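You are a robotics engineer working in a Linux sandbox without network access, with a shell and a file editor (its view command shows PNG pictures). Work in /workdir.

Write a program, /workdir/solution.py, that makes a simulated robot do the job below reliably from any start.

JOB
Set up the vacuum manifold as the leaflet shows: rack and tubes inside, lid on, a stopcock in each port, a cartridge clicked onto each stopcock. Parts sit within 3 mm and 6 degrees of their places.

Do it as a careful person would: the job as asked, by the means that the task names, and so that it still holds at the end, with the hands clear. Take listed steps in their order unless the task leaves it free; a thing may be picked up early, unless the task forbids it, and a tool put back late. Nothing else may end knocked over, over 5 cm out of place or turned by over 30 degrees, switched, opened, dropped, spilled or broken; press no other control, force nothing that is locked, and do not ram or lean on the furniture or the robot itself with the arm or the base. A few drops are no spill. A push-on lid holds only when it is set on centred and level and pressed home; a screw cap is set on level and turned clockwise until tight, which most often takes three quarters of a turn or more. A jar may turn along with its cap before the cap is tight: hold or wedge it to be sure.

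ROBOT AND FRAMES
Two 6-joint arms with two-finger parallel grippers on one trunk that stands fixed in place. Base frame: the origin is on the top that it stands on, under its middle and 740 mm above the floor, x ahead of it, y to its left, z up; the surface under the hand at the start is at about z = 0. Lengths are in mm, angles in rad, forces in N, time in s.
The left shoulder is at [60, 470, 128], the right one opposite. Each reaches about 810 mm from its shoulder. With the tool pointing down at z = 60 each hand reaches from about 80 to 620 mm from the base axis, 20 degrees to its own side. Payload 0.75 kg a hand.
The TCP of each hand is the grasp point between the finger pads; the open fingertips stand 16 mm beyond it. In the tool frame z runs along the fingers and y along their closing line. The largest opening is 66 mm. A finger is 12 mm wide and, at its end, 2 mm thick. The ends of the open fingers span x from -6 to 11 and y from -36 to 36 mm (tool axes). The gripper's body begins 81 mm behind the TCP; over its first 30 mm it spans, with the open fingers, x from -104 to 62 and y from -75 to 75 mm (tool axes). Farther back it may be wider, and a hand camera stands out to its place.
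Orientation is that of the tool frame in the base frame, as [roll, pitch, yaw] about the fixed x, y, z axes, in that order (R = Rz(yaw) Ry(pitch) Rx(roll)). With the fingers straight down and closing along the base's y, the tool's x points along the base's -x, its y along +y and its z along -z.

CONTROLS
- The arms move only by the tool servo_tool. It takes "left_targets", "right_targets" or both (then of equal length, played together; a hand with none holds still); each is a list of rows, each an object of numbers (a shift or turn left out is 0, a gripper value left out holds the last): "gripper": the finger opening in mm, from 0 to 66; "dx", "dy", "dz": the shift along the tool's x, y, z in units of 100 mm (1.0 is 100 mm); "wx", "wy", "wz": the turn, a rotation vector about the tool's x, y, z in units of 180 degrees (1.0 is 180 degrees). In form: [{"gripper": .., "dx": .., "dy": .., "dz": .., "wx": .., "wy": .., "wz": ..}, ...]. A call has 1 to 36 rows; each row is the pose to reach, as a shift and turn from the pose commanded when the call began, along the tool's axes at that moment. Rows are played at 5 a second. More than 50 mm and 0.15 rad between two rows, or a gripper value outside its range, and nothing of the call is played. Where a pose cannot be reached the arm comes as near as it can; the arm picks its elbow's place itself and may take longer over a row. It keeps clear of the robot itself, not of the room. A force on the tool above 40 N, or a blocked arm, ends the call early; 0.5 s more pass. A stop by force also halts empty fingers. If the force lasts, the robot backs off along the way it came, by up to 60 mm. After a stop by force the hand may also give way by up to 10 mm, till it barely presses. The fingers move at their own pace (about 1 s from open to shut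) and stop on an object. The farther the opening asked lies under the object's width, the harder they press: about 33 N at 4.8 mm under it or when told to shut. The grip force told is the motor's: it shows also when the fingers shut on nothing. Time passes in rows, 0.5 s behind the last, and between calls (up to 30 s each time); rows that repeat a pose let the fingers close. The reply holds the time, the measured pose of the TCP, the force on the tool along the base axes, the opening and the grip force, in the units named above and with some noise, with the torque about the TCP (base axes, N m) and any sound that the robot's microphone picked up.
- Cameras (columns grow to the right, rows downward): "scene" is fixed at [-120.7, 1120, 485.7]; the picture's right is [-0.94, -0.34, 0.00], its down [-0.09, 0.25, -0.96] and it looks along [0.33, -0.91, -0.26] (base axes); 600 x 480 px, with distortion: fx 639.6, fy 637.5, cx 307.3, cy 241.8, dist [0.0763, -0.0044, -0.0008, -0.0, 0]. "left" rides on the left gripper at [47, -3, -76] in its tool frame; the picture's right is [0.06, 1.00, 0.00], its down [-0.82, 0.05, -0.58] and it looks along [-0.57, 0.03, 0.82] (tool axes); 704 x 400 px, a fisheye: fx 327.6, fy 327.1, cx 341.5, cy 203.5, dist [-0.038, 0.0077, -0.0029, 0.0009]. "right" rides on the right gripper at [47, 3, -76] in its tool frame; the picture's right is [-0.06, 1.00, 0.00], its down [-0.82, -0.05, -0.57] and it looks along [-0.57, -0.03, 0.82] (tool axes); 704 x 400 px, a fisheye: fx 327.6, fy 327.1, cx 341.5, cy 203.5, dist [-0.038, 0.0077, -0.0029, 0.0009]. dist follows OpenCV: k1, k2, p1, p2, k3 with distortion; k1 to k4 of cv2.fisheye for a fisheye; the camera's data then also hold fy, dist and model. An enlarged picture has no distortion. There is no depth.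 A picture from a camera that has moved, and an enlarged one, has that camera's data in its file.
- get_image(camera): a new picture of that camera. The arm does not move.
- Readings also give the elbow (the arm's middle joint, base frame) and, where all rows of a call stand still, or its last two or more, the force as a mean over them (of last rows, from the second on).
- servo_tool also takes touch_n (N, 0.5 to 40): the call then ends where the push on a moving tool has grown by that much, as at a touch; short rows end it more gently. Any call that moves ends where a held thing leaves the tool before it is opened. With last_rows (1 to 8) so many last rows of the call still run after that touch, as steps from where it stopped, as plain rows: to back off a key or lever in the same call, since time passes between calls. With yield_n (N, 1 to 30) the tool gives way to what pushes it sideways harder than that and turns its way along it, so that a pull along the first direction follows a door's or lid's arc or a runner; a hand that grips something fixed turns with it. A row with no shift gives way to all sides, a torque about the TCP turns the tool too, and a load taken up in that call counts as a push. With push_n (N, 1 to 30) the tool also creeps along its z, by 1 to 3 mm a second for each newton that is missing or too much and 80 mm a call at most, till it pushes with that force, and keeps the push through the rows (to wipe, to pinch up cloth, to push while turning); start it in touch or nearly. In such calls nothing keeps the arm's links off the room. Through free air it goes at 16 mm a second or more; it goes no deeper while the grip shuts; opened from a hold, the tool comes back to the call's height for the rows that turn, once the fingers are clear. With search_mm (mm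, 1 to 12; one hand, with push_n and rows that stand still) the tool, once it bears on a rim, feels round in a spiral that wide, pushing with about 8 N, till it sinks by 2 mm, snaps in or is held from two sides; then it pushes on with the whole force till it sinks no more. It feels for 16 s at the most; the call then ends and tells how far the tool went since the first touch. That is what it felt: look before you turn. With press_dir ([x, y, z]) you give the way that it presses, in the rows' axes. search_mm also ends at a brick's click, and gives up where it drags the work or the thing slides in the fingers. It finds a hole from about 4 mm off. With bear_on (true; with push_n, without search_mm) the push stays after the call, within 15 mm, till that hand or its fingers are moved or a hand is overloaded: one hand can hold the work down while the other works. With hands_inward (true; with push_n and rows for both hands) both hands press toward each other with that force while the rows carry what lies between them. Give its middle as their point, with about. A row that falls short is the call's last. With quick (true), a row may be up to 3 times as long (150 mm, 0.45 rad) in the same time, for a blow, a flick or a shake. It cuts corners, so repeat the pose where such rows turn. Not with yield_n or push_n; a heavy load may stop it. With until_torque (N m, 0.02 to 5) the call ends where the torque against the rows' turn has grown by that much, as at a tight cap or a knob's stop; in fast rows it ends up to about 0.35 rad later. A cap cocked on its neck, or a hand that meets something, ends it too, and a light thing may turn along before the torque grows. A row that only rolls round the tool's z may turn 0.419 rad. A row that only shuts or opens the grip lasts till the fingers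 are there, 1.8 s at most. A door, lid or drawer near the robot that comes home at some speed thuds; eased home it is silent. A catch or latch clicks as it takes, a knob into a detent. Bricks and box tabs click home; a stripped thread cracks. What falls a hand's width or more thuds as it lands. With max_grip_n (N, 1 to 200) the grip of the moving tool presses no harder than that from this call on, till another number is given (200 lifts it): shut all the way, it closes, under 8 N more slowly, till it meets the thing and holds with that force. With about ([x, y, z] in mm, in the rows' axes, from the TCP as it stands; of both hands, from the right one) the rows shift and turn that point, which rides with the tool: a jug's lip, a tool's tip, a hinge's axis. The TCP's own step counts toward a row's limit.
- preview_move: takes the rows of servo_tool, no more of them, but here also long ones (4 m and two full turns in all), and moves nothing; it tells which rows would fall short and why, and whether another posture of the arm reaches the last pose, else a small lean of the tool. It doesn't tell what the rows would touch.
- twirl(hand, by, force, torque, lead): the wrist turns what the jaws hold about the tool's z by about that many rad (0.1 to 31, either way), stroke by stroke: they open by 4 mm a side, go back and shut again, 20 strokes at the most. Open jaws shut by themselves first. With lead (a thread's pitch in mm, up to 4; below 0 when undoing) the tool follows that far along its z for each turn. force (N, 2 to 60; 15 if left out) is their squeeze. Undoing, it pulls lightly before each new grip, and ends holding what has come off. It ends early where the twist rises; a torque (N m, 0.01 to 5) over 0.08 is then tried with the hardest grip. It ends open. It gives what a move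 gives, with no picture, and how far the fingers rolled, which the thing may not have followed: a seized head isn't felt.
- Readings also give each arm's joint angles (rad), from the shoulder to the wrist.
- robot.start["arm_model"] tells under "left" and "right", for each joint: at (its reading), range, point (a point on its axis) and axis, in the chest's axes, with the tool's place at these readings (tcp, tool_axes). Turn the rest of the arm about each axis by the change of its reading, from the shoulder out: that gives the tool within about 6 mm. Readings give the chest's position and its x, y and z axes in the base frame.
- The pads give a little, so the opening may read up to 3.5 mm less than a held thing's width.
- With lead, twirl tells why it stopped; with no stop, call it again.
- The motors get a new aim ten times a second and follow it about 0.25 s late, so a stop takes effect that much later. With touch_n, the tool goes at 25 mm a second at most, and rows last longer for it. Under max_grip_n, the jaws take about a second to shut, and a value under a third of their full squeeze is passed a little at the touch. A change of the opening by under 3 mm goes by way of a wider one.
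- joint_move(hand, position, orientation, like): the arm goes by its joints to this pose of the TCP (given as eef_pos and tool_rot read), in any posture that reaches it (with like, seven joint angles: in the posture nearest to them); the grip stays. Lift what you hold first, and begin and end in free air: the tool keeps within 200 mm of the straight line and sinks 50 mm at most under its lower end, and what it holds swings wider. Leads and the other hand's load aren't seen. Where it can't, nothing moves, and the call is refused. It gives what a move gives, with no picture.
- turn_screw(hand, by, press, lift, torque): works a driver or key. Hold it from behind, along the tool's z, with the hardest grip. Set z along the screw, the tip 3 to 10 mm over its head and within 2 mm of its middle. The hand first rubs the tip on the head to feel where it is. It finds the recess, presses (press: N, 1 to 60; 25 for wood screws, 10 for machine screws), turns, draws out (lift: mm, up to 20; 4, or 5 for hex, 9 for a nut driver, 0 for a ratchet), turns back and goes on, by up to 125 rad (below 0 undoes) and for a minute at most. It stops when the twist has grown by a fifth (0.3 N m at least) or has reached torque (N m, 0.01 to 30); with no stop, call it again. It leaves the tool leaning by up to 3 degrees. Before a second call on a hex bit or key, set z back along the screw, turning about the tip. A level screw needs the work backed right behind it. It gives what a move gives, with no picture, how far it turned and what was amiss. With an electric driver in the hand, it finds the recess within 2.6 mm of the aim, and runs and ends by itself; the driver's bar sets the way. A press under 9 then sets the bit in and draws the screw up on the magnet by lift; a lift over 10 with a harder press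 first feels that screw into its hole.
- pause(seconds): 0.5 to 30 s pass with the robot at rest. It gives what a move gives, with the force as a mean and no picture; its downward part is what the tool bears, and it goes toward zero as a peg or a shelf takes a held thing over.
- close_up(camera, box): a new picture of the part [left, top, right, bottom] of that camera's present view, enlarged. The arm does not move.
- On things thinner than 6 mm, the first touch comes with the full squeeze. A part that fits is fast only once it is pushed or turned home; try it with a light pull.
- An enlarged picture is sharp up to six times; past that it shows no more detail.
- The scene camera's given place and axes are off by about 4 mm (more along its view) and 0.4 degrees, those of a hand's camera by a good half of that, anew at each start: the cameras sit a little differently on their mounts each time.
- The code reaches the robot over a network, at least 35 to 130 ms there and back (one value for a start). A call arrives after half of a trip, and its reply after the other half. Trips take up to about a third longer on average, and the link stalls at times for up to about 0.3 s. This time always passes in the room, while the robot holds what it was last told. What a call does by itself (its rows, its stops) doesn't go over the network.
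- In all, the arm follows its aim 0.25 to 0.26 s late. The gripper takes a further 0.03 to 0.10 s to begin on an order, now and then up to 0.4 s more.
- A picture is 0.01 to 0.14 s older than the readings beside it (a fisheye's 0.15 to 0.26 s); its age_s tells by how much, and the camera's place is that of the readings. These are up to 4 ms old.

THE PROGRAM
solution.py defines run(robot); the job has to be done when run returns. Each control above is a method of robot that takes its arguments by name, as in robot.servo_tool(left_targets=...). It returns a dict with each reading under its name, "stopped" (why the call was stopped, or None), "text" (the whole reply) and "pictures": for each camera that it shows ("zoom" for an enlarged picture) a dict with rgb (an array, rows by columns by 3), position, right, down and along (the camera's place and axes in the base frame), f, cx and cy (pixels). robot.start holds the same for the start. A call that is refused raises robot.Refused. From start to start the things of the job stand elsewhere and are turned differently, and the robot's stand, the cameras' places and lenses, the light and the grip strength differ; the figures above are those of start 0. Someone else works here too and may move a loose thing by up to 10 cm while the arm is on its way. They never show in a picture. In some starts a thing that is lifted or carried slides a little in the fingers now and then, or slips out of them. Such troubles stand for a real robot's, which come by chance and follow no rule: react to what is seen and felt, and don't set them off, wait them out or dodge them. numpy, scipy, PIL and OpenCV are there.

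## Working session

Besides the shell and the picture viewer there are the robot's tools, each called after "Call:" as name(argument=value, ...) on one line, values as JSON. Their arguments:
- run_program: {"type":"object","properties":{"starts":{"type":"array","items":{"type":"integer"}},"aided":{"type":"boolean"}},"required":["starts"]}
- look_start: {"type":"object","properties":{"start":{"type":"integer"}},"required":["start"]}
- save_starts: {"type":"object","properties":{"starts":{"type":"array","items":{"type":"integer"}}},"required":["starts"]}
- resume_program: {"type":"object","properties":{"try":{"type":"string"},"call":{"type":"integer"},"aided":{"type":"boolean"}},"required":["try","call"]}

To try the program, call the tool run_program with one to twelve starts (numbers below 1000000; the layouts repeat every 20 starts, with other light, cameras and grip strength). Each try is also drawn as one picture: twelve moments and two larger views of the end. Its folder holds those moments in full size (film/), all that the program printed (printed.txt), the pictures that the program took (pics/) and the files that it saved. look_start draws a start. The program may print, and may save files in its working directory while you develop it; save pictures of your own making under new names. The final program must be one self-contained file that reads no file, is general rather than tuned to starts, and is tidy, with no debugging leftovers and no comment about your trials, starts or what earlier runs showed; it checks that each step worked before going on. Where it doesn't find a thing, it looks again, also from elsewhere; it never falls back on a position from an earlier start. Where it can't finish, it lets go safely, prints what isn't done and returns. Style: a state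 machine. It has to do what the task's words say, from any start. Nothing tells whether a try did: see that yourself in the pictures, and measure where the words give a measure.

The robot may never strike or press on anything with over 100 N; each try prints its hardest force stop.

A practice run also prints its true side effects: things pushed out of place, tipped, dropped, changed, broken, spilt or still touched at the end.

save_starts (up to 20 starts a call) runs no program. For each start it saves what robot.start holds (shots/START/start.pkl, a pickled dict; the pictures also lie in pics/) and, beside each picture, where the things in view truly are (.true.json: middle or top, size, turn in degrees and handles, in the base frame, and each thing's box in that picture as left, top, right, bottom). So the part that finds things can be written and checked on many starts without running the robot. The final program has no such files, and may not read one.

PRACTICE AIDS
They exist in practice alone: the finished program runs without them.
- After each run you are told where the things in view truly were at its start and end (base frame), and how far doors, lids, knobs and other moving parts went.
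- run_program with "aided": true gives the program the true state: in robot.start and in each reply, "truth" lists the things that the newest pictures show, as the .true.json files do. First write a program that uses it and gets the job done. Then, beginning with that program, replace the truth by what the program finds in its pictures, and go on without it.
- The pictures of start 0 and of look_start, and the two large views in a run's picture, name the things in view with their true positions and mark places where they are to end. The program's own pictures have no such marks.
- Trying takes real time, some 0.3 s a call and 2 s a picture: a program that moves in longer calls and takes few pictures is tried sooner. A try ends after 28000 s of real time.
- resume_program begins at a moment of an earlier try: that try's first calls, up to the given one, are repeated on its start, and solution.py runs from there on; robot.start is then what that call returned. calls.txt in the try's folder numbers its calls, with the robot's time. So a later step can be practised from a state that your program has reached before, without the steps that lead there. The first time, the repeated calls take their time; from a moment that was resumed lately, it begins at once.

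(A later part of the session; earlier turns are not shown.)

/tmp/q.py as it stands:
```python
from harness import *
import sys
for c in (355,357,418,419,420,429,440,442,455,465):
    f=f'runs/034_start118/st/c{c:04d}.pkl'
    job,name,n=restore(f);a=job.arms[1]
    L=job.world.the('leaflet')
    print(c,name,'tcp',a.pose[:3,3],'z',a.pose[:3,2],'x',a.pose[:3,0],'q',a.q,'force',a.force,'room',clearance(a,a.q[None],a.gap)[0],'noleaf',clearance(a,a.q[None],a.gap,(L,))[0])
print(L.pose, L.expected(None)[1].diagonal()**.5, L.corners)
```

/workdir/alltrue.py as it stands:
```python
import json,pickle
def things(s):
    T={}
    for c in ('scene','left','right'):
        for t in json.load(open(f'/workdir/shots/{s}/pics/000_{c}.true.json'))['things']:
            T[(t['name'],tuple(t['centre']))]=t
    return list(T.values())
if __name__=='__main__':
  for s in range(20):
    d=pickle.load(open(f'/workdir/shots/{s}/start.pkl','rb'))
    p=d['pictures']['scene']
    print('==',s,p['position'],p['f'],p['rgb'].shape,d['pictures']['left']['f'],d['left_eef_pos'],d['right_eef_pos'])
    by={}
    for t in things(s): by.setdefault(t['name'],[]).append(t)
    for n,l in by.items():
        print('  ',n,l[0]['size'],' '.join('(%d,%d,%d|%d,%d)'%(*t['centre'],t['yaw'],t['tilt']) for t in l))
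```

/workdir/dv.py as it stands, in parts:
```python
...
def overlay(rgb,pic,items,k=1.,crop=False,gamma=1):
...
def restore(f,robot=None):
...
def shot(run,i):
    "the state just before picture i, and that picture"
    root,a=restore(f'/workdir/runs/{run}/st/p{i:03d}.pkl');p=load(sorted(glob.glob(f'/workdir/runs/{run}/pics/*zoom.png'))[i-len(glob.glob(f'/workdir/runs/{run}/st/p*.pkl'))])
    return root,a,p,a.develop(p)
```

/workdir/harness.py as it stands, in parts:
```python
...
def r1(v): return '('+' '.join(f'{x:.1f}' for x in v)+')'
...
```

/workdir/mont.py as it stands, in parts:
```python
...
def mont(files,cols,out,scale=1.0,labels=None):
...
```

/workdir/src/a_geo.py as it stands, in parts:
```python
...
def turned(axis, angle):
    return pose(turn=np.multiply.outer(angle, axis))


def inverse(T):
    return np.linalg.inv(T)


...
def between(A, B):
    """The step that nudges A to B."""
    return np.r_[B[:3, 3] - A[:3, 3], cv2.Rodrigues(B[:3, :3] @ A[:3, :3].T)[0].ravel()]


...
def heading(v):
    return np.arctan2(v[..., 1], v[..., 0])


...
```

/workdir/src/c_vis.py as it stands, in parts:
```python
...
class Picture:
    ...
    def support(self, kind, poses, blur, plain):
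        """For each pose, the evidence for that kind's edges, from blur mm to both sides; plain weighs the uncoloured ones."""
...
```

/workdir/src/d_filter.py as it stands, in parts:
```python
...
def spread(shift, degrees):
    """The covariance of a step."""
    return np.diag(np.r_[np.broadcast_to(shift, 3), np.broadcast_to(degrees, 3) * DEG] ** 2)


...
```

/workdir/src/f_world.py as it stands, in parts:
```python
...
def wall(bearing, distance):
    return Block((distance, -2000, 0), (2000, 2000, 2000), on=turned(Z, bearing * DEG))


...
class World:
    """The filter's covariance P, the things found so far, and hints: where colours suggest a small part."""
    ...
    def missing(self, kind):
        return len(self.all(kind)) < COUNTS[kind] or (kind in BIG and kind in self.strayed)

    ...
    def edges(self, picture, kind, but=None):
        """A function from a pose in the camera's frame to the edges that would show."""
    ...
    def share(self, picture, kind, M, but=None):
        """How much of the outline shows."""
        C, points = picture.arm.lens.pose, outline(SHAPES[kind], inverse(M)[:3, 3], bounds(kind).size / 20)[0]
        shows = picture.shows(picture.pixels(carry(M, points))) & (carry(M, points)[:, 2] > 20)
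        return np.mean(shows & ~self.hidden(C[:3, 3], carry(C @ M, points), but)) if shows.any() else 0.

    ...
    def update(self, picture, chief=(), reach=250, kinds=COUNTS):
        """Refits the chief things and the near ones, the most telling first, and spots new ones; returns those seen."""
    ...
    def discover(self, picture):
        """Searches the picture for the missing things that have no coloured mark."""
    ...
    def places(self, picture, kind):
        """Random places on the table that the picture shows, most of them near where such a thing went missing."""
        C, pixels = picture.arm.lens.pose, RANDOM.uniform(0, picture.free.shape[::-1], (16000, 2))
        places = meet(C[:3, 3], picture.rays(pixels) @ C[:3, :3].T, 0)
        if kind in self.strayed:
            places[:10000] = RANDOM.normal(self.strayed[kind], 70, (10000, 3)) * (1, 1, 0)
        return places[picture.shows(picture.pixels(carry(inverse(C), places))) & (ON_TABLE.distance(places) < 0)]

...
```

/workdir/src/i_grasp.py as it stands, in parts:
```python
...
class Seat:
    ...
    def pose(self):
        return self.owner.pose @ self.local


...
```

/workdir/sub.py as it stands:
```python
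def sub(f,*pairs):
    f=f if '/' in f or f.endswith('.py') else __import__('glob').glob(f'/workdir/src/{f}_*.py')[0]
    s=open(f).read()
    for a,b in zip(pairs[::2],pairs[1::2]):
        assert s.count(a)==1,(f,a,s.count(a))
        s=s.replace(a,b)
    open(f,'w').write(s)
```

```bash
cd /workdir && cat src/c_vis.py src/d_filter.py src/e_arm.py
```

```text
# ---------------------------------------------------------------- pictures and edge fitting

def sample(image, pixels):
    flat = pixels.reshape(-1, 2).astype(np.float32)
    rows = np.concatenate([flat, np.zeros((-len(flat) % 512, 2), np.float32)]).reshape(-1, 512, 2)
    out = cv2.remap(image, rows, None, cv2.INTER_LINEAR, borderMode=cv2.BORDER_REPLICATE)
    return out.reshape(-1, 3)[:len(flat)].reshape(pixels.shape[:-1] + (3,))


def response(step, contrast):
    """How well a measured colour step agrees with the expected one; weak ones may go either way."""
    size = np.sqrt((step * step) @ np.float32([1, 2, 2]))
    signed = (step * unit(contrast).astype(np.float32)).sum(-1)
    sure = (np.abs(contrast[..., 0]) > .3) | (norm(contrast[..., 1:]) > .2)
    return np.where(sure, signed, np.maximum(signed, .7 * size))


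@lru_cache(None)
def template(kind, direction):
    """A few edge points of that kind as seen from that direction, favouring the ones that stand out."""
    box = bounds(kind)
    points, _, side, contrast = outline(SHAPES[kind], box.corners.mean(0) + 350 * unit(direction), box.size / 35)
    worth = np.cumsum(np.minimum(norm(contrast), .5) + .06)
    return np.float32([points, side, contrast])[:, np.searchsorted(worth, (np.arange(56) + .5) / 56 * worth[-1])]


class Picture:
    """A close-up. Poses handed to its methods are in the camera's frame."""

    def __init__(self, data, arm):
        self.arm, self.f, self.middle = arm, data['f'], np.array([data['cx'], data['cy']])
        rgb = cv2.GaussianBlur(np.asarray(data['rgb'], np.float32), (0, 0), .8)
        plain = rgb[::6, ::6].reshape(-1, 3)
        plain = plain[(plain.min(1) > 40) & (plain.max(1) < np.minimum(250, 1.35 * plain.min(1)))]
        white = np.median(plain / plain.mean(1, keepdims=True), 0) if len(plain) > 200 else np.ones(3)
        mix = np.array([[1 / 3, 1 / 3, 1 / 3], [1, -1, 0], [.5, .5, -1]]) / white
        self.levels = [cv2.transform(rgb, mix)]
        for _ in range(4):
            self.levels.append(cv2.pyrDown(self.levels[-1]))
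        self.free = np.zeros(rgb.shape[:2], bool)
        self.free[3:-3, 3:-3] = True
        self.apart = self.free.copy()  # from the fingers

    def pixels(self, points):
        return points[..., :2] * (self.f / np.maximum(points[..., 2:], 2)) + self.middle.astype(points.dtype)

    def rays(self, pixels):
        flat = (np.asarray(pixels, float) - self.middle) / self.f
        return unit(np.concatenate([flat, np.ones_like(flat[..., :1])], -1))

    def depths(self, solids, M, margin):
        """How far away these solids, grown by the margin, are at each pixel."""
        (rows, columns), back = self.free.shape, inverse(M)
        rays = self.rays(np.mgrid[2:columns:4, 2:rows:4].T)
        depths = first_hit(solids, back[:3, 3], carry(back, rays.reshape(-1, 3)), -margin)
        return cv2.resize(depths.reshape(rays.shape[:2]), (columns, rows), interpolation=cv2.INTER_NEAREST)

    def shows(self, pixels, apart=False):
        rows, columns = self.free.shape
        at = np.clip(pixels[..., 1], 0, rows - 1).astype(int), np.clip(pixels[..., 0], 0, columns - 1).astype(int)
        return (self.apart if apart else self.free)[at]

    def coloured(self, paint):
        light, red, yellow = np.moveaxis(self.levels[0], -1, 0)
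        red, yellow = red / (light + 15), yellow / (light + 15)
        return self.free & {
            'red': (red > .42) & (red > 1.15 * yellow), 'green': (red < -.27) & (yellow > -.12),
            'blue': (yellow < -.36) & (red < -.1), 'brass': (yellow > .42) & (red > .1) & (red < .8 * yellow)}[paint]

    def blobs(self, paint):
        """Sight lines to the patches of that colour, with their solid angles."""
        _, _, stats, middles = cv2.connectedComponentsWithStats(self.coloured(paint).astype(np.uint8))
        return [(ray, area * ray[2] ** 3 / self.f ** 2)
                for ray, area in zip(self.rays(middles[1:]), stats[1:, 4]) if area >= 6]

    def support(self, kind, poses, blur, plain):
        """For each pose, the evidence for that kind's edges, from blur mm to both sides; plain weighs the uncoloured ones."""
        eyes = unit(-np.einsum('nji,nj->ni', poses[:, :3, :3], place(poses, bounds(kind).corners.mean(0))))
        keys, which = np.unique(np.round(eyes * 3.5).astype(int), axis=0, return_inverse=True)
        points, side, contrast = np.stack([template(kind, tuple(key)) for key in keys], 1)[:, which.ravel()]
        level = int(np.clip(np.log2(blur * self.f / max(np.median(poses[:, 2, 3]), 50)) + .3, 0, len(self.levels) - 1))
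        poses = poses.astype(np.float32)
        inner, outer = (self.pixels((points + sign * np.float32(blur) * side) @ poses[:, :3, :3].transpose(0, 2, 1)
                                    + poses[:, None, :3, 3]) for sign in (-1, 1))
        a, b = (sample(self.levels[level], at / 2 ** level) for at in (inner, outer))
        evidence = response((a - b) / ((a + b)[..., :1] / 2 + 15), contrast)
        vivid = norm(contrast[..., 1:]) > .2
        evidence = np.tanh(evidence / np.where(vivid, .4, np.clip(blur / 10, .08, .25))) * (self.shows(inner) & self.shows(outer))
        weights = np.where(vivid, 1, plain)
        return (evidence * weights).sum(1) / (weights.sum(1) + 3)

    def sift(self, kind, poses, S, blurs, pivot=(0, 0, 0), plain=1., keep=30):
        """Keeps the best supported poses and scatters new ones round them, ever more finely; best first."""
        for blur, finer in zip(blurs, blurs[1:]):
            best = poses[np.argsort(-self.support(kind, poses, blur, plain))[:keep]]
            steps = scatter(S * (finer / blurs[0]) ** 2, (12, len(best)))
            poses = np.r_[best, (nudged(best @ pose(pivot), steps) @ pose(np.negative(pivot))).reshape(-1, 4, 4)]
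        return poses[np.argsort(-self.support(kind, poses, blurs[-1], plain))]


class Fit:
    """Draws a model's edges onto those in the picture, from the pose M and within the prior (M0, S)."""

    def __init__(self, picture, edges, M, M0, S, reaches):
        self.M, self.count, self.matched, self.least, self.colour, self.merit, self.surprise = M, 0, 0, 0, 0, 0, 0
        stiffness = np.linalg.inv(S + 1e-8 * np.eye(6))
        fineness = max(1, .13 * picture.f / M[2, 3])
        for reach in (int(reach * fineness) for reach in reaches):
            points, tangents, side, contrast = edges(self.M)
            arms = points @ self.M[:3, :3].T
            seen = arms + self.M[:3, 3]
            at = picture.pixels(seen)
            keep = picture.shows(at)
            if keep.sum() < 8:
                return
            arms, seen, at = arms[keep], seen[keep], at[keep]
            contrast = contrast[keep] * picture.shows(at, True)[:, None]
            along = unit(picture.pixels(seen + .1 * tangents[keep] @ self.M[:3, :3].T) - at)
            across = along[:, ::-1] * [-1, 1]
            outward = picture.pixels(seen + .1 * side[keep] @ self.M[:3, :3].T) - at
            across *= np.where((outward * across).sum(1) < 0, -1, 1)[:, None]
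            offsets, strength = self.peaks(picture, at, along, across, contrast, reach + 2)
            slope = np.c_[across, -(across * seen[:, :2]).sum(1) / seen[:, 2]] * picture.f / seen[:, 2:]
            J = np.c_[slope, np.cross(arms, slope)]
            step, rows, astray = np.zeros(6), np.arange(len(J)), between(M0, self.M)
            for scale in np.geomspace(reach, max(reach / 3, .7), 4):
                weights = strength / (1 + ((offsets - (J @ step)[:, None]) / scale) ** 2) ** 2
                best = weights.argmax(1)
                weighted = J.T * weights[rows, best] * (.15 / scale ** 2)
                self.H, pull = weighted @ J, weighted @ offsets[rows, best]
                step = np.linalg.solve(self.H + stiffness, pull - stiffness @ astray)
            self.M, self.pull = nudged(self.M, step), pull - self.H @ step
        tolerance = max(1.1, .25 * picture.f / self.M[2, 3])
        good = (np.abs(offsets[rows, best] - J @ step) < tolerance) & (strength[rows, best] > 0)
        bright, plain = norm(contrast[:, 1:]) > .35, np.clip(norm(contrast), .1, .3)
        self.count, self.matched = len(J), np.average(good, weights=plain)
        whole, found = ((J.T * (plain * these)) @ J + 5 * stiffness for these in (1, good))
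        self.least = np.linalg.eigvals(np.linalg.solve(whole, found)).real.min()  # the share matched in the worst direction
        self.colour = good[bright].mean() if bright.sum() > 5 else self.matched
        self.merit = (good * np.sqrt(strength[rows, best])).sum() / (len(J) + 10) * (1 + .3 * self.least)
        astray = between(M0, self.M)
        self.surprise = astray @ stiffness @ astray

    def sound(self):
        return self.matched > .55 and self.colour > .45 and self.least > .15 and self.surprise < 30

    @staticmethod
    def peaks(picture, at, along, across, contrast, reach):
        """The candidate edges on a short line across each model edge: offsets in pixels, and weights."""
        line = at[:, None] + np.arange(-reach - 2, reach + 3)[:, None] * across[:, None]
        profile = sum(sample(picture.levels[0], line + d * along[:, None]) for d in (-1.5, 0, 1.5)) / 3
        step = (profile[:, :-2] - profile[:, 2:]) / (profile[..., :1].mean(1, keepdims=True) + 15)
        r = response(step, contrast[:, None]) * picture.shows(line[:, 1:-1])
        a, b, c = r[:, :-2], r[:, 1:-1], r[:, 2:]
        peak = (b > a) & (b >= c) & (b > np.clip(3.5 * np.median(np.abs(np.diff(step[..., 0]))), .01, .025))
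        offsets = np.arange(-reach, reach + 1) + peak * .5 * (a - c) / np.where(peak, a - 2 * b + c, 1)
        b = b * peak
        return offsets, np.clip(b / .2, 0, 1) ** .7 * np.sqrt(b / (b.max(1, keepdims=True) + 1e-6))


# ---------------------------------------------------------------- the filter

def spread(shift, degrees):
    """The covariance of a step."""
    return np.diag(np.r_[np.broadcast_to(shift, 3), np.broadcast_to(degrees, 3) * DEG] ** 2)


def loosely(kind, T, shift, degrees):
    """The covariance of a step that takes a part at T about its middle; a round part's spin is left out."""
    moved = twice(T) @ lever(-bounds(kind).corners.mean(0))
    return moved @ spread(shift, (degrees, degrees, degrees * (kind not in ROUND))) @ moved.T


def lever(arm):
    """Maps a body's step at one point to its step at another, arm away."""
    return np.eye(6) - np.kron([[0, 1], [0, 0]], skew(arm))


def twice(T):
    return np.kron(np.eye(2), T[:3, :3])


class Node:
    """A pose on a parent's (or on the table), with six uncertain numbers in the filter."""

    def __init__(self, world, parent, local, doubt):
        self.world, self.parent, self.local = world, parent, local
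        self.rows = slice(len(world.P), len(world.P) + 6)
        world.P = np.pad(world.P, (0, 6))
        world.nodes.append(self)
        self.blur(doubt)

    @property
    def pose(self):
        return self.parent.pose @ self.local if self.parent else self.local

    def slope(self):
        """How the filter's numbers nudge this pose."""
        J, above = np.zeros((6, len(self.world.P))), np.eye(4)
        if self.parent:
            above = self.parent.pose
            J = lever(above[:3, :3] @ self.local[:3, 3]) @ self.parent.slope()
        J[:, self.rows] += twice(above)
        return J

    def seen_from(self, frame):
        """This pose in another node's frame, and its slope."""
        if frame is None:
            return self.pose, self.slope()
        A, B = frame.pose, self.pose
        return inverse(A) @ B, twice(A).T @ (self.slope() - lever(B[:3, 3] - A[:3, 3]) @ frame.slope())

    def expected(self, frame):
        M, J = self.seen_from(frame)
        return M, J @ self.world.P @ J.T

    def correct(self, step):
        self.local = nudged(self.local, step)

    def blur(self, doubt):
        self.world.P[self.rows, self.rows] += doubt

    def attach(self, parent, doubt):
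        """From now on it rides on that parent."""
        self.local, J = self.seen_from(parent)
        self.parent, P = parent, self.world.P
        P[self.rows] = J @ P
        P[:, self.rows] = P @ J.T
        self.blur(doubt)

    def reset(self, parent, local, doubt):
        self.parent, self.local = parent, local
        self.world.P[self.rows], self.world.P[:, self.rows] = 0, 0
        self.blur(doubt)

    def observe(self, frame, M, H, pull=0, floor=0):
        """Takes in that this pose is M in that frame, with information H; floor is what no measure resolves."""
        P, applied = self.world.P, np.zeros(len(self.world.P))
        for _ in range(2):
            now, J = self.seen_from(frame)
            gain = P @ J.T @ np.linalg.inv(np.eye(6) + H @ (J @ P @ J.T + floor))
            total = gain @ (H @ (between(now, M) + J @ applied) + pull)
            for node in self.world.nodes:
                node.correct((total - applied)[node.rows])
            applied = total
        P -= gain @ H @ J @ P
        P[:] = (P + P.T) / 2


PLAY = {  # how far a seated part can be from its place, with a spin of 0 where that does not show
    'rack': spread((2, 2, .1), (.05, .05, 1)), 'tube': spread((.5, .5, .3), (.7, .7, 0)),
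    'lid': spread((.7, .7, .2), (.1, .1, .3)), 'stopcock': spread((.2, .2, .3), (.6, .6, 6)),
    'cartridge': spread((.2, .2, .3), (.6, .6, 0))}


class Thing(Node):
    def __init__(self, world, kind, parent, local, doubt):
        super().__init__(world, parent, local, doubt)
        self.kind, self.solids, self.box = kind, SHAPES[kind], bounds(kind)
        self.seat, self.misses, self.clicked, self.settled = None, 0, False, False

    @property
    def middle(self):
        return place(self.pose, self.box.corners.mean(0))

    @property
    def corners(self):
        return carry(self.pose, self.box.corners)

    @property
    def base(self):
        """The lowest thing of the stack that it is part of."""
        return self.parent.base if isinstance(self.parent, Thing) else self

    def distance(self, points):
        return self.box.distance(carry(inverse(self.pose), points))

    def leeway(self):
        """The covariance of a shift that it may have had unseen."""
        if self.settled:
            return PLAY[self.kind]
        if self.kind in BIG and not self.seat and not isinstance(self.parent, Arm):
            return spread((3, 3, .1), (.05, .05, 2))
        return loosely(self.kind, self.local, 5 if self.kind in BIG else 3, 400 / self.box.size)

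    def jostle(self):
        """A seated part may shift within its play."""
        if self.settled:
            self.blur(PLAY[self.kind] / 9)

    def settle(self, local):
        """Takes in that it is down in its seat, at about this pose on its parent."""
        self.observe(self.parent, local, np.linalg.pinv(PLAY[self.kind]))
        self.settled = True


# ---------------------------------------------------------------- an arm with its camera

SLACK = np.array([4.5, 2.4, 2.8, 2.6, 1, 4.1]) / 1000  # friction: how far each joint trails its command, unloaded
SIGNS = {'left': (-1, 1, 1, -1, 1, -1), 'right': 1}  # of the joint readings
STIFFNESS = np.array([75, 240, 227, 50, 80, 30]) * 1000  # N mm / rad


def dense(side, path, shift, turn):
    """The joint path with its steps cut up so that none moves the tool by more than that."""
    out = [path[0]]
    for a, b in zip(path, path[1:]):
        T = frames(side, np.linspace(a, b, 9))[6]
        size = max(np.max(norm(between(A, B).reshape(2, 3)) / (shift, turn)) for A, B in zip(T, T[1:]))
        out += list(np.linspace(a, b, int(8.3 * size) + 2)[1:])
    return np.array(out)


def sag(side, q):
    """How far each joint's command has to lie off it to bear the arm's own weight."""
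    F = frames(side, q)
    lumps = (F[2, :3, 3], 1, 2), (F[3, :3, 3], .8, 3), (place(F[6], (-10, 0, -120)), .9, 6)
    moment = sum(mass * np.cross(at - F[:6, :3, 3], Z) * (np.arange(6) < borne)[:, None] for at, mass, borne in lumps)
    return np.einsum('nij,nj,ni->n', F[:6, :3, :3], AXES, moment) * (0, 2, 2, 11, 6.5, 0) * 1e-5


def camera_pose(data):
    T = pose(data['position'])
    u, _, v = np.linalg.svd(np.c_[data['right'], data['down'], data['along']])
    T[:3, :3] = u @ v
    return T


class JointErrors(Node):
    """Six numbers in the filter, one for each joint reading."""

    def __init__(self, world, degrees):
        super().__init__(world, None, np.zeros(6), np.diag((np.array(degrees) * DEG) ** 2))

    def correct(self, step):
        self.local = self.local + step


class Arm(JointErrors):
    """A joint reading is off by a constant, and by a wave over the joint's turn."""

    def __init__(self, world, robot, side):
        super().__init__(world, (.9, .4, .4, 2, 1.3, 2.7))
        self.waves = {wave: JointErrors(world, (.3, .25, .25, .5, .5, .4)) for wave in (np.sin, np.cos)}
        self.robot, self.side, self.held, self.clicked = robot, side, None, False
        self.note(robot.start)
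        self.optics = {key: robot.start['pictures'][side][key] for key in ('f', 'fy', 'cx', 'cy', 'dist')}
        self.extent = np.array(robot.start['pictures'][side]['rgb'].shape[1::-1])
        self.mount = inverse(frames(side, self.reading)[6]) @ camera_pose(robot.start['pictures'][side])
        self.lens = Node(world, self, self.mount, spread(2.5, .3))
        self.tips = Thing(world, 'fingertips', self, np.eye(4), spread(.3, .2))
        self.command, self.trim = self.reading + sag(side, self.reading), np.zeros(6)
        self.push = np.zeros(3)  # the force that the hand is to exert

    def error(self, reading):
        return self.local + sum(wave(reading) * height.local for wave, height in self.waves.items())

    @property
    def q(self):
        return self.reading + self.error(self.reading)

    @property
    def pose(self):
        return frames(self.side, self.q)[6]

    def slope(self):
        J = np.zeros((6, len(self.world.P)))
        J[:, self.rows] = jacobian(self.side, self.q)
        for wave, height in self.waves.items():
            J[:, height.rows] = J[:, self.rows] * wave(self.reading)
        return J

    def note(self, reply):
        T = frames(self.side, np.delete(reply[self.side + '_joint angles'], 2) * SIGNS[self.side])[6]
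        T[:3, 3] = reply[self.side + '_eef_pos']
        self.reading = joints(self.side, T)
        self.gap, self.force = reply[self.side + '_finger_gap'], np.array(reply[self.side + '_contact_force'])
        self.clicked |= 'snap' in reply['text'] or 'click' in reply['text']

    def wake(self):
        """Commands the pose that the arm is in, so that the command is known from here on."""
        T = frames(self.side, self.command)[6]
        angles = heading(T[2, [2, 1]]), -np.arcsin(T[2, 0]), heading(T[:2, 0])
        self.note(self.robot.joint_move(hand=self.side, position=T[:3, 3].tolist(), orientation=[float(a) for a in angles]))

    def play(self, commands, gap=None, pace=1., **options):
        """Runs through these joint commands; a stop is Trouble."""
        commands = dense(self.side, [self.command, *commands], 45 * pace, .14 * pace)[1:]
        for chunk in np.array_split(commands, -(-len(commands) // 36)):
            poses = inverse(frames(self.side, self.command)[6]) @ frames(self.side, chunk)[6]
            steps = [between(np.eye(4), T) / np.repeat([100, np.pi], 3) for T in poses]
            rows = [dict(zip(('dx', 'dy', 'dz', 'wx', 'wy', 'wz'), step.tolist())) for step in steps]
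            if gap is not None:
                rows[0]['gripper'] = float(gap)
            reply = self.robot.servo_tool(**{self.side + '_targets': rows}, **options)
            self.note(reply)
            self.command = self.reading if reply['stopped'] else chunk[-1]
            if reply['stopped']:
                raise Trouble(f"the {self.side} arm stopped: {reply['stopped']}")

    def grip(self, gap):
        self.play([self.command] * 2, gap)

    def lead(self, reading, way):
        """The command that brings the joints to this reading when they move that way."""
        droop = sag(self.side, reading) + self.push @ jacobian(self.side, reading)[:3] / STIFFNESS
        return reading + droop + self.trim + way * (SLACK + .5 * np.abs(droop))

    def follow(self, path, learn=0., **options):
        """Takes the true joints along the path, and learns that share of how far they fall short."""
        path = np.array([self.q, *path])
        path = path - self.error(path - self.error(path))
        self.blur(np.diag(np.abs(np.diff(path, axis=0)).sum(0) * 1e-3 ** 2))
        ways = np.clip(np.diff(path, axis=0) / 1e-4, -1, 1)
        commands = [self.lead(reading, way) for reading, way in zip(path[1:], ways)]
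        self.play(commands + [commands[-1]] * 2 + [self.lead(path[-1], 0)], **options)
        self.trim = .98 * self.trim + learn * np.abs(ways[-1]) * np.clip(path[-1] - self.reading, -.004, .004)

    def glide(self, T, step=2., learn=.15, **options):
        """Takes the tool straight to that pose, step mm a row."""
        whole = between(self.pose, T)
        rows = int(max(norm(whole[:3]), 200 * norm(whole[3:]), 12) / step) + 1
        path = np.unwrap(joints(self.side, nudged(self.pose, np.linspace(0, whole, rows + 1))), axis=0)
        if np.abs(np.diff(path, axis=0)).max() > .5:
            raise Trouble(f'the {self.side} arm cannot go straight there')
        self.follow(np.clip(path[1:], LOWEST - .1, HIGHEST + .04), learn, **options)

    def back_off(self, gap):
        """Opens the fingers that far and draws them back."""
        if abs(self.gap - gap) > 2:
            self.grip(gap)
        self.glide(self.pose @ pose(-45 * Z), 4)

    def press(self, force):
        """Presses down with this force on what the hand touches."""
        extra = -force * jacobian(self.side, self.reading)[2] / STIFFNESS
        self.play([self.command + share * extra for share in (*np.linspace(0, 1, int(force / 2) + 2)[1:], 1, 1)])

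    def ease(self):
        """Lets up, so that the hand stays where it is."""
        rest = self.lead(self.reading, 0)
        self.play([(self.command + rest) / 2, rest])

    def fisheye(self, points):
        """Where points in the camera's frame show in its whole picture."""
        angle = np.arctan2(norm(points[..., :2]), points[..., 2])
        angle = angle * np.polyval(np.r_[self.optics['dist'][::-1], 1], angle ** 2)
        return (unit(points[..., :2]) * angle[..., None] * (self.optics['f'], self.optics['fy'])
                + (self.optics['cx'], self.optics['cy']))

    def close_up(self, points, margin=0.):
        """A picture round these points of the room, with the fingers masked."""
        at = self.fisheye(carry(inverse(self.lens.pose), points))
        low, high = np.clip(at.min(0) - margin, 0, self.extent), np.clip(at.max(0) + margin, 0, self.extent)
        half = np.clip((high - low).max() / 2, 45, self.extent[1] / 2)
        middle = np.clip((low + high) / 2, half, self.extent - half)
        box = [int(edge) for edge in np.r_[middle - half, middle + half]]
        return self.develop(self.robot.close_up(camera=self.side, box=box)['pictures']['zoom'])

    def develop(self, data):
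        self.reading = joints(self.side, camera_pose(data) @ inverse(self.mount))
        picture = Picture(data, self)
        if self.gap > OPEN - 1.5 and self.tips.expected(self.lens)[1][0, 0] > .2 ** 2:
            self.world.track(picture, self.tips, loose=False)
        hand = picture.depths(jaws(self.gap), inverse(self.lens.local), .3 + 2 * np.sqrt(self.lens.expected(self)[1][0, 0]))
        picture.apart &= np.isinf(hand)
        picture.free &= hand >= (picture.depths(self.held.solids, self.held.seen_from(self.lens)[0], 2) if self.held else np.inf)
        return picture
```

```bash
cd /workdir && cat sub.py dv.py q.py dry.py && cat harness.py
```

```text
def sub(f,*pairs):
    f=f if '/' in f or f.endswith('.py') else __import__('glob').glob(f'/workdir/src/{f}_*.py')[0]
    s=open(f).read()
    for a,b in zip(pairs[::2],pairs[1::2]):
        assert s.count(a)==1,(f,a,s.count(a))
        s=s.replace(a,b)
    open(f,'w').write(s)
import json,pickle,glob,sys,time,os
for _f in sorted(glob.glob(os.environ.get('SRC','/workdir/src')+'/[a-y]_*.py')): exec(compile(open(_f).read(),_f,'exec'))
from mont import mont
import lib
np.set_printoptions(precision=2,suppress=True,linewidth=200)
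def load(f):
    p=json.load(open(f[:-4]+'.json'));p['rgb']=cv2.imread(f)[...,::-1].copy();return p
def edger(solids,pic,px=5):
    return lambda M: outline(solids,inverse(M)[:3,3],max(px*norm(M[:3,3])/pic.f,.3))
def overlay(rgb,pic,items,k=1.,crop=False,gamma=1):
    img=(255*(rgb[...,::-1]/255.)**gamma).astype(np.uint8);img=cv2.resize(img,None,fx=k,fy=k,interpolation=cv2.INTER_CUBIC if k>1 else cv2.INTER_AREA);al=[]
    for it in items:
        solids,M=it[:2];col=it[2] if len(it)>2 else (0,255,0)
        P=outline(solids,inverse(M)[:3,3],max(5*norm(M[:3,3])/pic.f/k,.2))[0];u=pic.pixels(carry(M,P));u=(u[pic.shows(u)]+.5)*k-.5;al.append(u)
        for p in u: cv2.circle(img,(int(p[0]*16),int(p[1]*16)),10,col,-1,cv2.LINE_AA,4)
    if crop and len(np.concatenate(al)):
        u=np.concatenate(al);a=np.maximum(u.min(0)-25,0).astype(int);b=(u.max(0)+25).astype(int);img=img[a[1]:b[1],a[0]:b[0]]
    return img
def shape(make,p0,views,iters=4,prior=.05,verbose=False):
    "views: dicts pic,M,S,(M0),(args); joint refinement of shape parameters"
    from scipy.spatial import cKDTree
    p=np.array(p0,float)
    for it in range(iters):
        A=np.eye(len(p))*prior;b=prior*(np.array(p0)-p)
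        for v in views:
            pic=v['pic'];mk=lambda p:make(*p,**v.get('args',{}));sol=mk(p);M0=v.get('M0',v['M'])
            F=Fit(pic,edger(sol,pic),v['M'],M0,v['S'],(6,3,2))
            if not F.count: continue
            M=v['M']=F.M;v['fit']=F;eye=inverse(M)[:3,3]
            P,T,S,C=edger(sol,pic)(M);Q=carry(M,P);at=pic.pixels(Q);k=pic.shows(at);P,T,S,C,Q,at=P[k],T[k],S[k],C[k],Q[k],at[k]
            al=unit(pic.pixels(carry(M,P+.1*T))-at);n=al[:,::-1]*[-1,1];n*=np.sign(((pic.pixels(carry(M,P+.1*S))-at)*n).sum(1))[:,None]
            off,st=Fit.peaks(pic,at,al,n,C,8);sg=3 if it<iters-2 else 1.5;w=st/(1+(off/sg)**2)**2;j=w.argmax(1);r=np.arange(len(P));w=w[r,j];e=off[r,j]
            sl=np.c_[n,-(n*Q[:,:2]).sum(1)/Q[:,2]]*pic.f/Q[:,2:];J=np.c_[sl,np.cross(Q-M[:3,3],sl)];Js=[]
            def cloud(sol):
                E=[x for s in sol for x in s.edges(eye,.25)];return np.concatenate([x[0] for x in E]),np.concatenate([x[1] for x in E])
            for i in range(len(p)):
                pp=p.copy();pp[i]+=.1;Pc,Tc=cloud(mk(pp));jj=cKDTree(Pc).query(P)[1];d=Pc[jj]-P;d-=(d*Tc[jj]).sum(1)[:,None]*Tc[jj];d[norm(d)>.4]=0;d[norm(d)<.006]=0
                Js.append(((d@M[:3,:3].T)*sl).sum(1)/.1)
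            Js=np.array(Js).T;W=w*.15;Si=np.linalg.inv(v['S']);Hi=np.linalg.inv((J.T*W)@J+Si);B=(Js.T*W)@J
            A+=(Js.T*W)@Js-B@Hi@B.T;b+=(Js.T*W)@e-B@Hi@((J.T*W)@e-Si@between(M0,M))
        p+=np.linalg.solve(A,b)
        if verbose: print(p)
    return p,np.sqrt(np.diag(np.linalg.inv(A)))
class Fake:
    def __init__(s,st): s.start=pickle.load(open(f'/workdir/shots/{st%20}/start.pkl','rb'))
COL={'tank':(0,255,0),'rack':(0,255,255),'lid':(0,0,255),'tube tray':(255,0,255),'parts tray':(255,255,0),'tube':(0,128,255),'stopcock':(255,0,0),'cartridge':(0,0,255),'leaflet':(0,200,0),'fingertips':(0,255,0)}
def draw(rgb,pic,w,k=1.,gamma=.8,only=None):
    img=(255*(rgb[...,::-1]/255.)**gamma).astype(np.uint8);img=cv2.resize(img,None,fx=k,fy=k,interpolation=cv2.INTER_CUBIC if k>1 else cv2.INTER_AREA)
    for t in w.things:
        M=t.seen_from(pic.arm.lens)[0]
        if M[2,3]<20 or (only and t.kind not in only) or w.share(pic,t.kind,M,t)==0: continue
        P=w.edges(pic,t.kind,t)(M)[0];u=pic.pixels(carry(M,P));u=(u[pic.shows(u)]+.5)*k-.5
        for p in u[::1 if k>.8 else 2]: cv2.circle(img,(int(p[0]*16),int(p[1]*16)),10,COL[t.kind],-1,cv2.LINE_AA,4)
    return img
import copyreg,os
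class Recorder:
    "dev only: saves the world before each picture is used, so that the vision can be replayed offline"
    def __init__(s,h,root=None):
        s.n=0;os.makedirs('st',exist_ok=True);s.root=root or h
        Recorder.me=s
    def save(s,name,obj):
        class P(pickle.Pickler):
            def persistent_id(self,o): return 'robot' if hasattr(o,'servo_tool') else None
        with open(f'st/{name}.pkl','wb') as f: P(f).dump(obj)
def restore(f,robot=None):
    class U(pickle.Unpickler):
        def persistent_load(self,i): return robot
    out=U(open(f,'rb')).load()
    (out[0] if isinstance(out,tuple) else out).world.__dict__.setdefault('seams',{0:[744],-90:[638]})
    for t in (out[0] if isinstance(out,tuple) else out).world.nodes:
        if isinstance(t,Arm) and not hasattr(t,'waves'): t.waves={}
        if isinstance(t,Thing): t.solids,t.box=SHAPES[t.kind],bounds(t.kind);t.__dict__.setdefault('settled',False)
    return out
_develop=Arm.develop
def _dev(self,data):
    r=getattr(Recorder,'me',None)
    if r: r.save(f'p{r.n:03d}',(r.root,self));r.n+=1
    return _develop(self,data)
Arm.develop=_dev
def shot(run,i):
    "the state just before picture i, and that picture"
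    root,a=restore(f'/workdir/runs/{run}/st/p{i:03d}.pkl');p=load(sorted(glob.glob(f'/workdir/runs/{run}/pics/*zoom.png'))[i-len(glob.glob(f'/workdir/runs/{run}/st/p*.pkl'))])
    return root,a,p,a.develop(p)
from harness import *
import re
run=sys.argv[1]
fs=sorted(glob.glob(f'runs/{run}/st/c*.pkl'));T=restore(fs[len(fs)//3])[0].world.the('tank').pose;print(T[:3,3],heading(T[:3,0])/DEG)
o=[];good=[]
for p in range(26):
    job,a,pp,pic=shot(run,p);w=job.world;w.update(pic,(),900,[k for k in BIG if not w.missing(k)])
    s=w.share(pic,'tank',inverse(a.lens.pose)@T);o.append(round(s,2))
    if s>.5:
        M=inverse(a.lens.pose)@T;f=Fit(pic,w.edges(pic,'tank'),M,M,spread(8,2),(12,8,5,3));print(p,round(s,2),round(f.matched,2),round(f.colour,2),round(f.least,2));good.append(p)
print(o,good)
h=job.hands;print(np.round(h.unseen.sum(),1),h.cells[np.argsort(-h.unseen)[:12]].tolist())
"ideal motion, true poses: tests planner, routes and the state logic"
from dv import *
import dv,traceback
from alltrue import things
NMS={'vacuum tank':'tank','collection rack':'rack','manifold lid':'lid','collection tube':'tube','stopcock':'stopcock','extraction cartridge':'cartridge'}
class R(Fake):
    class Refused(Exception): pass
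def follow(s,path,*a,**k): s.reading=np.array(path[-1]);Dry.moves+=1
def grip(s,g): s.gap=g if g else Dry.job.move.width-1.5
def press(s,f): s.clicked=True
Arm.follow,Arm.grip,Arm.press,Arm.ease,Arm.wake=follow,grip,press,lambda s:0,lambda s:0
Arm.close_up=lambda s,*a:None
World.update=lambda s,p,chief=(),*a:list(chief)
class Dry: moves=0
def scatter_parts(w,kind,n,rng,lying=.8):
    for _ in range(n):
        while 1:
            lie=rng.random()<lying;xy=rng.uniform((40,-470),(590,200));yaw=rng.uniform(-np.pi,np.pi)
            if kind=='cartridge': T=turned(Y,88.3*DEG)@pose(-37*Z);z=8.9
            elif lie: T=turned(Y,90*DEG)@turned(Z,rng.choice([0,np.pi,0,np.pi,-np.pi/2])+rng.normal(0,.2))@pose(-18.5*Z);z=6.4
            else: T=np.eye(4);z=0
            T=pose((*xy,z),yaw*Z)@T;c=carry(T,bounds(kind).corners);c=np.r_[c,[c.mean(0)]]
            if min(t.distance(c).min() if t.kind!='leaflet' else t.distance(c).min()-10 for t in w.things)>12 and min(s.distance(c).min() for s in ROOM[1:])>15 and norm(xy)<680: break
        w.add(kind,None,T,spread(.1,.1))
def layout(s):
    "kind,pose list: found in a run if there is one, else from the truth"
    f=f'/workdir/worlds/{s%20}.pkl'
    if os.path.exists(f): return pickle.load(open(f,'rb'))
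    out=[]
    for t in things(s%20):
        k=NMS[t['name']];Rm=turned(Z,t['yaw']*DEG)@turned(Y,t['tilt']*DEG);out.append((k,pose(t['centre'])@Rm@pose(-bounds(k).corners.mean(0)*(k=='tank',k in('tank','stopcock'),1))))
    L=[T for k,T in out if k=='lid'][0];out.append(('parts tray',pose((L[0,3]+105,L[1,3],0))))
    tb=np.array([T for k,T in out if k=='tube']);out.append(('tube tray',pose((*tb[:,:2,3].mean(0),0),(heading(tb[0,:3,0])+np.pi/2)*Z)@pose((-61,0,0))))
    tank=[T for k,T in out if k=='tank'][0]
    if tank[0,3]<400: out.append(('leaflet',pose((510,-10,0),-np.pi/2*Z)))
    return out
def build(s):
    job=Dry.job=Job(R(s));w=job.world;rng=np.random.default_rng(s)
    for k,T in layout(s):
        if s<20 or k not in('stopcock','cartridge'): w.add(k,None,T,spread(.1,.1))
    scatter_parts(w,'stopcock',6-len(w.all('stopcock')),rng,.5);scatter_parts(w,'cartridge',6-len(w.all('cartridge')),rng)
    w.clutter=110;w.seams={0:[w.the('parts tray').pose[0,3]+398],-90:[638]}
    for a in job.arms: a.reading=joints(a.side,pose((300,SHOULDERS[a.side][1],330))@pointing(0,0))
    return job
def dry(s,verbose=False):
    job=build(s);state=job.choose;o=[];t0=time.process_time();dv.print=lambda m:o.append('!'+m.split(':')[0]+'('+m.split(': ')[-1][:22]+')')
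    n=0
    while state:
        name=state.__name__
        def wrapped(state=state):
            try: return state()
            except Trouble: raise
            except Exception: print(traceback.format_exc());raise SystemExit
        wrapped.__name__=name
        state=job.step(wrapped);m=job.move
        if name=='choose' and m:
            o.append(f"{m.part.kind[0].upper() if m.part.pose[2,2]>.9 else m.part.kind[0]}{m.arm.side[0]}{m.cost:.0f}"+('' if m.seat.final else '>st' if m.seat.depth else '>tb')+('>sh' if m.part.seat and m.part.seat.final else ''))
        if sum(x[0]=='!' for x in o)>3 or len(o)>34 or time.process_time()-t0>250: break
    ok=job.progress()==20
    print(s,'OK' if ok else 'FAIL',round(time.process_time()-t0),' '.join(o if verbose else [x for x in o if '>' in x or x[0]=='!']),*([] if ok else [(t.kind[0],*t.middle.round().astype(int).tolist()) for t in job.world.things if t.kind in SEATS and not(t.seat and t.seat.final)]),flush=True)
    return job
if __name__=='__main__':
    for s in sys.argv[1:]:
        if s!='v': dry(int(s),'v' in sys.argv)
from dv import *
import dv,traceback
real_print=print
class Spy:
    verbose=False
    def __init__(s,robot,log,n=0): s.r=robot;s.start=robot.start;s.n=n;s.log=log;s.t=0;s.last=robot.start
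    def __getattr__(s,k):
        f=getattr(s.r,k)
        if not callable(f) or k=='Refused': return f
        def call(**kw):
            r=f(**kw);s.n+=1;s.t=r.get('time_s',s.t);s.last=r
            if r.get('stopped'): s.log('    STOP '+str(r['stopped'])[:150])
            if k=='servo_tool':
                side='left' if 'left_targets' in kw else 'right';s.log(f"      {s.n} {len(kw[side+'_targets'])}r f{r1(r[side+'_contact_force'])} z{r[side+'_eef_pos'][2]}") if s.verbose else None
            odd=[l for l in r['text'].splitlines() if l.strip() and not l.startswith(('left','right','chest','time'))]
            if odd and k!='close_up': s.log(f'    TEXT {s.n} '+' | '.join(odd)[:200])
            if k=='close_up' and 'truth' in r: pickle.dump(r['truth'],open(f'st/t{Recorder.me.n:03d}.pkl','wb'))
            return r
        return call
_track=World.track
def track(self,pic,th,*a,**k):
    self.lastfit=None;r=_track(self,pic,th,*a,**k);f=self.lastfit;self.lastfit=None
    if r is not None and f and hasattr(Recorder,'me'): Recorder.me.notes.append(f"{th.kind[:5] if ' ' not in th.kind else th.kind[0]+'T'}{'*'*isinstance(th.parent,Arm)}{'+' if r else '-'}{f.matched*10:.0f}"+('' if r else f'(c{f.colour:.1f}l{f.least:.1f}s{f.surprise:.0f})'))
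    return r
_locate=World.locate
def locate(self,*a,**k):
    f=_locate(self,*a,**k);self.lastfit=max(f,self.lastfit,key=lambda f:f.merit) if getattr(self,'lastfit',None) else f;return f
World.track=track;World.locate=locate
_adopt=World.adopt
def adopt(self,pic,kind,f):
    _adopt(self,pic,kind,f)
    if hasattr(Recorder,'me'): Recorder.me.notes.append(f'NEW:{kind[:5]}{f.matched*100:.0f}')
World.adopt=adopt
def r1(v): return '('+' '.join(f'{x:.1f}' for x in v)+')'
def drive(robot,resume=None,stop=lambda job,name:False,hook=None):
    out=open('log.txt','w',buffering=1);log=lambda s:real_print(s,file=out);spy=Spy(robot,log);dv.print=lambda s:log('!! '+s)
    if resume: job,name,spy.n=restore(resume,spy);state=getattr(job,name)
    if not resume: job=Job(spy);state=job.begin
    rec=Recorder(job);rec.notes=[];job.log=None
    if hook: state=hook(job,spy,log) or state
    while state:
        name=state.__name__;rec.save(f'c{spy.n:04d}',(job,name,spy.n));n0,p0=spy.n,rec.n;rec.notes.clear()
        if stop(job,name): break
        if name=='choose' and not resume and not hasattr(rec,'found'):
            rec.found=1;pickle.dump([(t.kind,t.pose) for t in job.world.things],open('world.pkl','wb'));log('FOUND '+str([len(job.world.all(k)) for k in COUNTS])+str({k:[int(x) for x in v] for k,v in job.world.seams.items()}))
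        def wrapped(state=state):
            try: return state()
            except (Trouble,robot.Refused): raise
            except Exception: log(traceback.format_exc());raise
        wrapped.__name__=name;cpu=time.process_time()
        try: state=job.step(wrapped)
        except Exception: real_print(traceback.format_exc()[-400:]);state=None
        m=job.move;o=f'c{n0} p{p0} {spy.t:.0f}s {name} '
        if m and name=='choose': o+=f'== {m.part.kind} at {r1(m.part.middle)} {m.arm.side} cost {m.cost:.1f} tilt {np.arccos(-m.grip[2,2])/DEG:.0f} seat {r1(m.seat.local[:3,3])}{"" if m.seat.final else " RELAY"} '
        if m and name in('approach','close_in','grasp','lift'): 
            d=between(inverse(m.grip),m.part.seen_from(m.arm)[0]);o+=f'{r1(d[:3])}{r1(d[3:]/DEG)} gap {m.arm.gap:.1f} '
        if m and name in('carry','align','insert','right','lay','press','release','check'): d=job.astray();o+=f'{r1(d[:3])}{r1(d[3:]/DEG)} '
        if time.process_time()-cpu>5: o+=f'cpu{time.process_time()-cpu:.0f} '
        log(o+' '.join(rec.notes))
    rec.save('end',job)
    real_print('cpu',round(time.process_time()),[len(job.seated(k)) for k in SEATS],'troubles',sum(v for k,v in job.count.items() if k[0]=='trouble'))
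    return job,spy
```

```bash
cd /workdir && python - <<'E'
from sub import sub
sub('f','''        return [wall(bearing, int(np.median(seams[-3:]) - 10 if seams else max(
            [WALLS[bearing]] + [(thing.corners @ turned(Z, bearing * DEG)[:3, 0]).max() for thing in self.things])))
            for bearing, seams in self.seams.items()]
''','''        corners, out = [thing.corners for thing in self.things if thing.kind in BIG and not thing.parent], []
        for bearing, seams in self.seams.items():
            behind = np.max(np.reshape(corners, (-1, 3)) @ turned(Z, bearing * DEG)[:3, 0], initial=WALLS[bearing])
            seams = [seam for seam in seams if seam > behind - 15]
            out.append(wall(bearing, int(np.median(seams[-3:]) - 10 if seams else behind)))
        return out
''')
sub('h','self.unseen += self.unseen.sum() / 3 * np.exp','self.unseen += 2 * np.exp')
E
cat > q.py <<'E'
from harness import *
run=sys.argv[1]
fs=sorted(glob.glob(f'runs/{run}/st/c*.pkl'));T=restore(fs[len(fs)//3])[0].world.the('tank').pose;print(T[:3,3],heading(T[:3,0])/DEG)
ims=[]
for p in range(26):
    job,a,pp,pic=shot(run,p);w=job.world;w.update(pic,(),900,[k for k in BIG if not w.missing(k)])
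    M=inverse(a.lens.pose)@T
    s=w.share(pic,'tank',M)
    if s>.65:
        f=Fit(pic,w.edges(pic,'tank'),M,M,spread(8,2),(12,8,5,3));M=f.M
        pl=w.places(pic,'tank');poses=inverse(a.lens.pose)@pose(pl, np.outer(RANDOM.uniform(-np.pi, np.pi, len(pl)), Z))
        o=[]
        for b in (12,8,5,3,2):
            sup=pic.support('tank',np.r_[[M],poses],b,1.);o.append(f'{b}: {sup[0]:.2f} rank {(sup>sup[0]).sum()} top {sup[1:].max():.2f}')
        print(p,round(s,2),round(f.matched,2),' | '.join(o),[t.kind for t in w.things if t.kind in BIG]);ims.append(overlay(pp['rgb'],pic,[],1))
mont(ims[:6],3,'v/a.png') if 0 else cv2.imwrite('v/a.png',np.vstack([np.hstack([cv2.resize(i,(600,600)) for i in ims[k:k+3]]) for k in (0,3)]))
E
OMP_NUM_THREADS=1 python q.py 032_start105 & OMP_NUM_THREADS=1 python dry.py v 0; wait
```

```text
[286.18   8.93  -0.05] -89.23175904288797
0 0.97 0.83 12: 0.46 rank 14 top 0.59 | 8: 0.45 rank 3 top 0.48 | 5: 0.42 rank 0 top 0.39 | 3: 0.43 rank 0 top 0.33 | 2: 0.51 rank 0 top 0.30 []
1 0.93 0.76 12: 0.67 rank 0 top 0.58 | 8: 0.62 rank 0 top 0.51 | 5: 0.55 rank 0 top 0.38 | 3: 0.51 rank 0 top 0.25 | 2: 0.50 rank 0 top 0.25 ['tube tray', 'parts tray', 'rack', 'lid']
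8 0.93 0.73 12: 0.69 rank 0 top 0.65 | 8: 0.60 rank 0 top 0.52 | 5: 0.49 rank 0 top 0.40 | 3: 0.45 rank 0 top 0.30 | 2: 0.47 rank 0 top 0.27 ['tube tray', 'parts tray', 'rack', 'lid', 'leaflet']
17 1.0 0.78 12: 0.36 rank 33 top 0.54 | 8: 0.38 rank 5 top 0.44 | 5: 0.34 rank 3 top 0.38 | 3: 0.35 rank 0 top 0.28 | 2: 0.41 rank 0 top 0.25 ['tube tray', 'parts tray', 'rack', 'lid', 'leaflet']
18 0.81 0.82 12: 0.46 rank 15 top 0.64 | 8: 0.45 rank 3 top 0.51 | 5: 0.43 rank 0 top 0.41 | 3: 0.47 rank 0 top 0.27 | 2: 0.50 rank 0 top 0.27 ['tube tray', 'parts tray', 'rack', 'lid', 'leaflet']
23 1.0 0.8 12: 0.63 rank 0 top 0.59 | 8: 0.56 rank 0 top 0.49 | 5: 0.54 rank 0 top 0.38 | 3: 0.51 rank 0 top 0.32 | 2: 0.49 rank 0 top 0.30 ['tube tray', 'parts tray', 'rack', 'lid', 'leaflet']
25 0.69 0.8 12: 0.51 rank 5 top 0.56 | 8: 0.42 rank 6 top 0.46 | 5: 0.31 rank 6 top 0.36 | 3: 0.31 rank 0 top 0.24 | 2: 0.31 rank 0 top 0.23 ['tube tray', 'parts tray', 'rack', 'lid', 'leaflet']
0 OK 61 Rl2 Tl3 Tl3 Tl2 Tl2 Tl2 Tl2 Lr3 sr8 Sr3 Sr3 Sl3 Sr3 Sl3 cr19 cr11 cr9 cr9 cr8 cr7
```

```bash
cd /workdir && cat > q.py <<'E'
from harness import *
run=sys.argv[1]
fs=sorted(glob.glob(f'runs/{run}/st/c*.pkl'));T=restore(fs[len(fs)//3])[0].world.the('tank').pose;print(T[:3,3],heading(T[:3,0])/DEG)
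_p=World.propose
def propose(s,pic,kind,*a):
    f=_p(s,pic,kind,*a)
    if kind=='tank':
        d=between(T,pic.arm.lens.pose@f.M);print('   ',r1(d[:3]),r1(d[3:]/DEG),f'm{f.matched:.2f} c{f.colour:.2f} l{f.least:.2f} s{f.surprise:.1f} share {s.share(pic,kind,f.M):.2f} true share {s.share(pic,kind,inverse(pic.arm.lens.pose)@T):.2f}',len(a[0]))
    return f
World.propose=propose
for p in map(int,sys.argv[2].split(',')):
    job,a,pp,pic=shot(run,p);w=job.world;w.update(pic,(),900,[k for k in BIG if not w.missing(k)])
    print(p,[(t.kind,t.pose[:2,3].round().tolist()) for t in w.things if t.kind in BIG]);w.discover(pic)
E
OMP_NUM_THREADS=1 python q.py 032_start105 0,1,8,17,18,23
```

```text
[286.18   8.93  -0.05] -89.23175904288797
0 []
    (13.4 5.5 16.7) (-4.3 -1.3 -178.9) m0.74 c0.00 l0.45 s0.5 share 0.81 true share 0.79 6809
1 [('tube tray', [280.0, 271.0]), ('parts tray', [301.0, -275.0]), ('rack', [183.0, 276.0]), ('lid', [200.0, -278.0])]
    (6.1 1.4 -2.3) (-0.3 -0.3 0.6) m0.76 c0.69 l0.53 s0.0 share 0.82 true share 0.81 7216
8 [('tube tray', [277.0, 270.0]), ('parts tray', [295.0, -276.0]), ('rack', [180.0, 275.0]), ('lid', [194.0, -278.0]), ('leaflet', [482.0, -11.0])]
    (1.7 3.7 1.6) (0.3 -0.4 0.4) m0.74 c0.92 l0.56 s0.0 share 0.75 true share 0.77 7135
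17 [('tube tray', [275.0, 267.0]), ('parts tray', [294.0, -278.0]), ('rack', [180.0, 275.0]), ('lid', [193.0, -279.0]), ('leaflet', [480.0, -11.0])]
    (-326.0 41.9 3.9) (0.5 -1.0 45.3) m0.28 c0.28 l0.03 s0.0 share 0.41 true share 0.85 4810
18 [('tube tray', [276.0, 269.0]), ('parts tray', [294.0, -278.0]), ('rack', [180.0, 275.0]), ('lid', [193.0, -279.0]), ('leaflet', [481.0, -11.0])]
    (11.8 3.1 1.9) (-0.1 1.6 -0.0) m0.64 c0.23 l0.25 s0.1 share 0.82 true share 0.81 6667
23 [('tube tray', [276.0, 269.0]), ('parts tray', [294.0, -279.0]), ('rack', [180.0, 275.0]), ('lid', [193.0, -279.0]), ('leaflet', [481.0, -12.0])]
    (1.3 -0.0 -1.1) (-0.5 -1.7 -179.8) m0.77 c0.00 l0.51 s0.3 share 0.71 true share 0.73 4909
```

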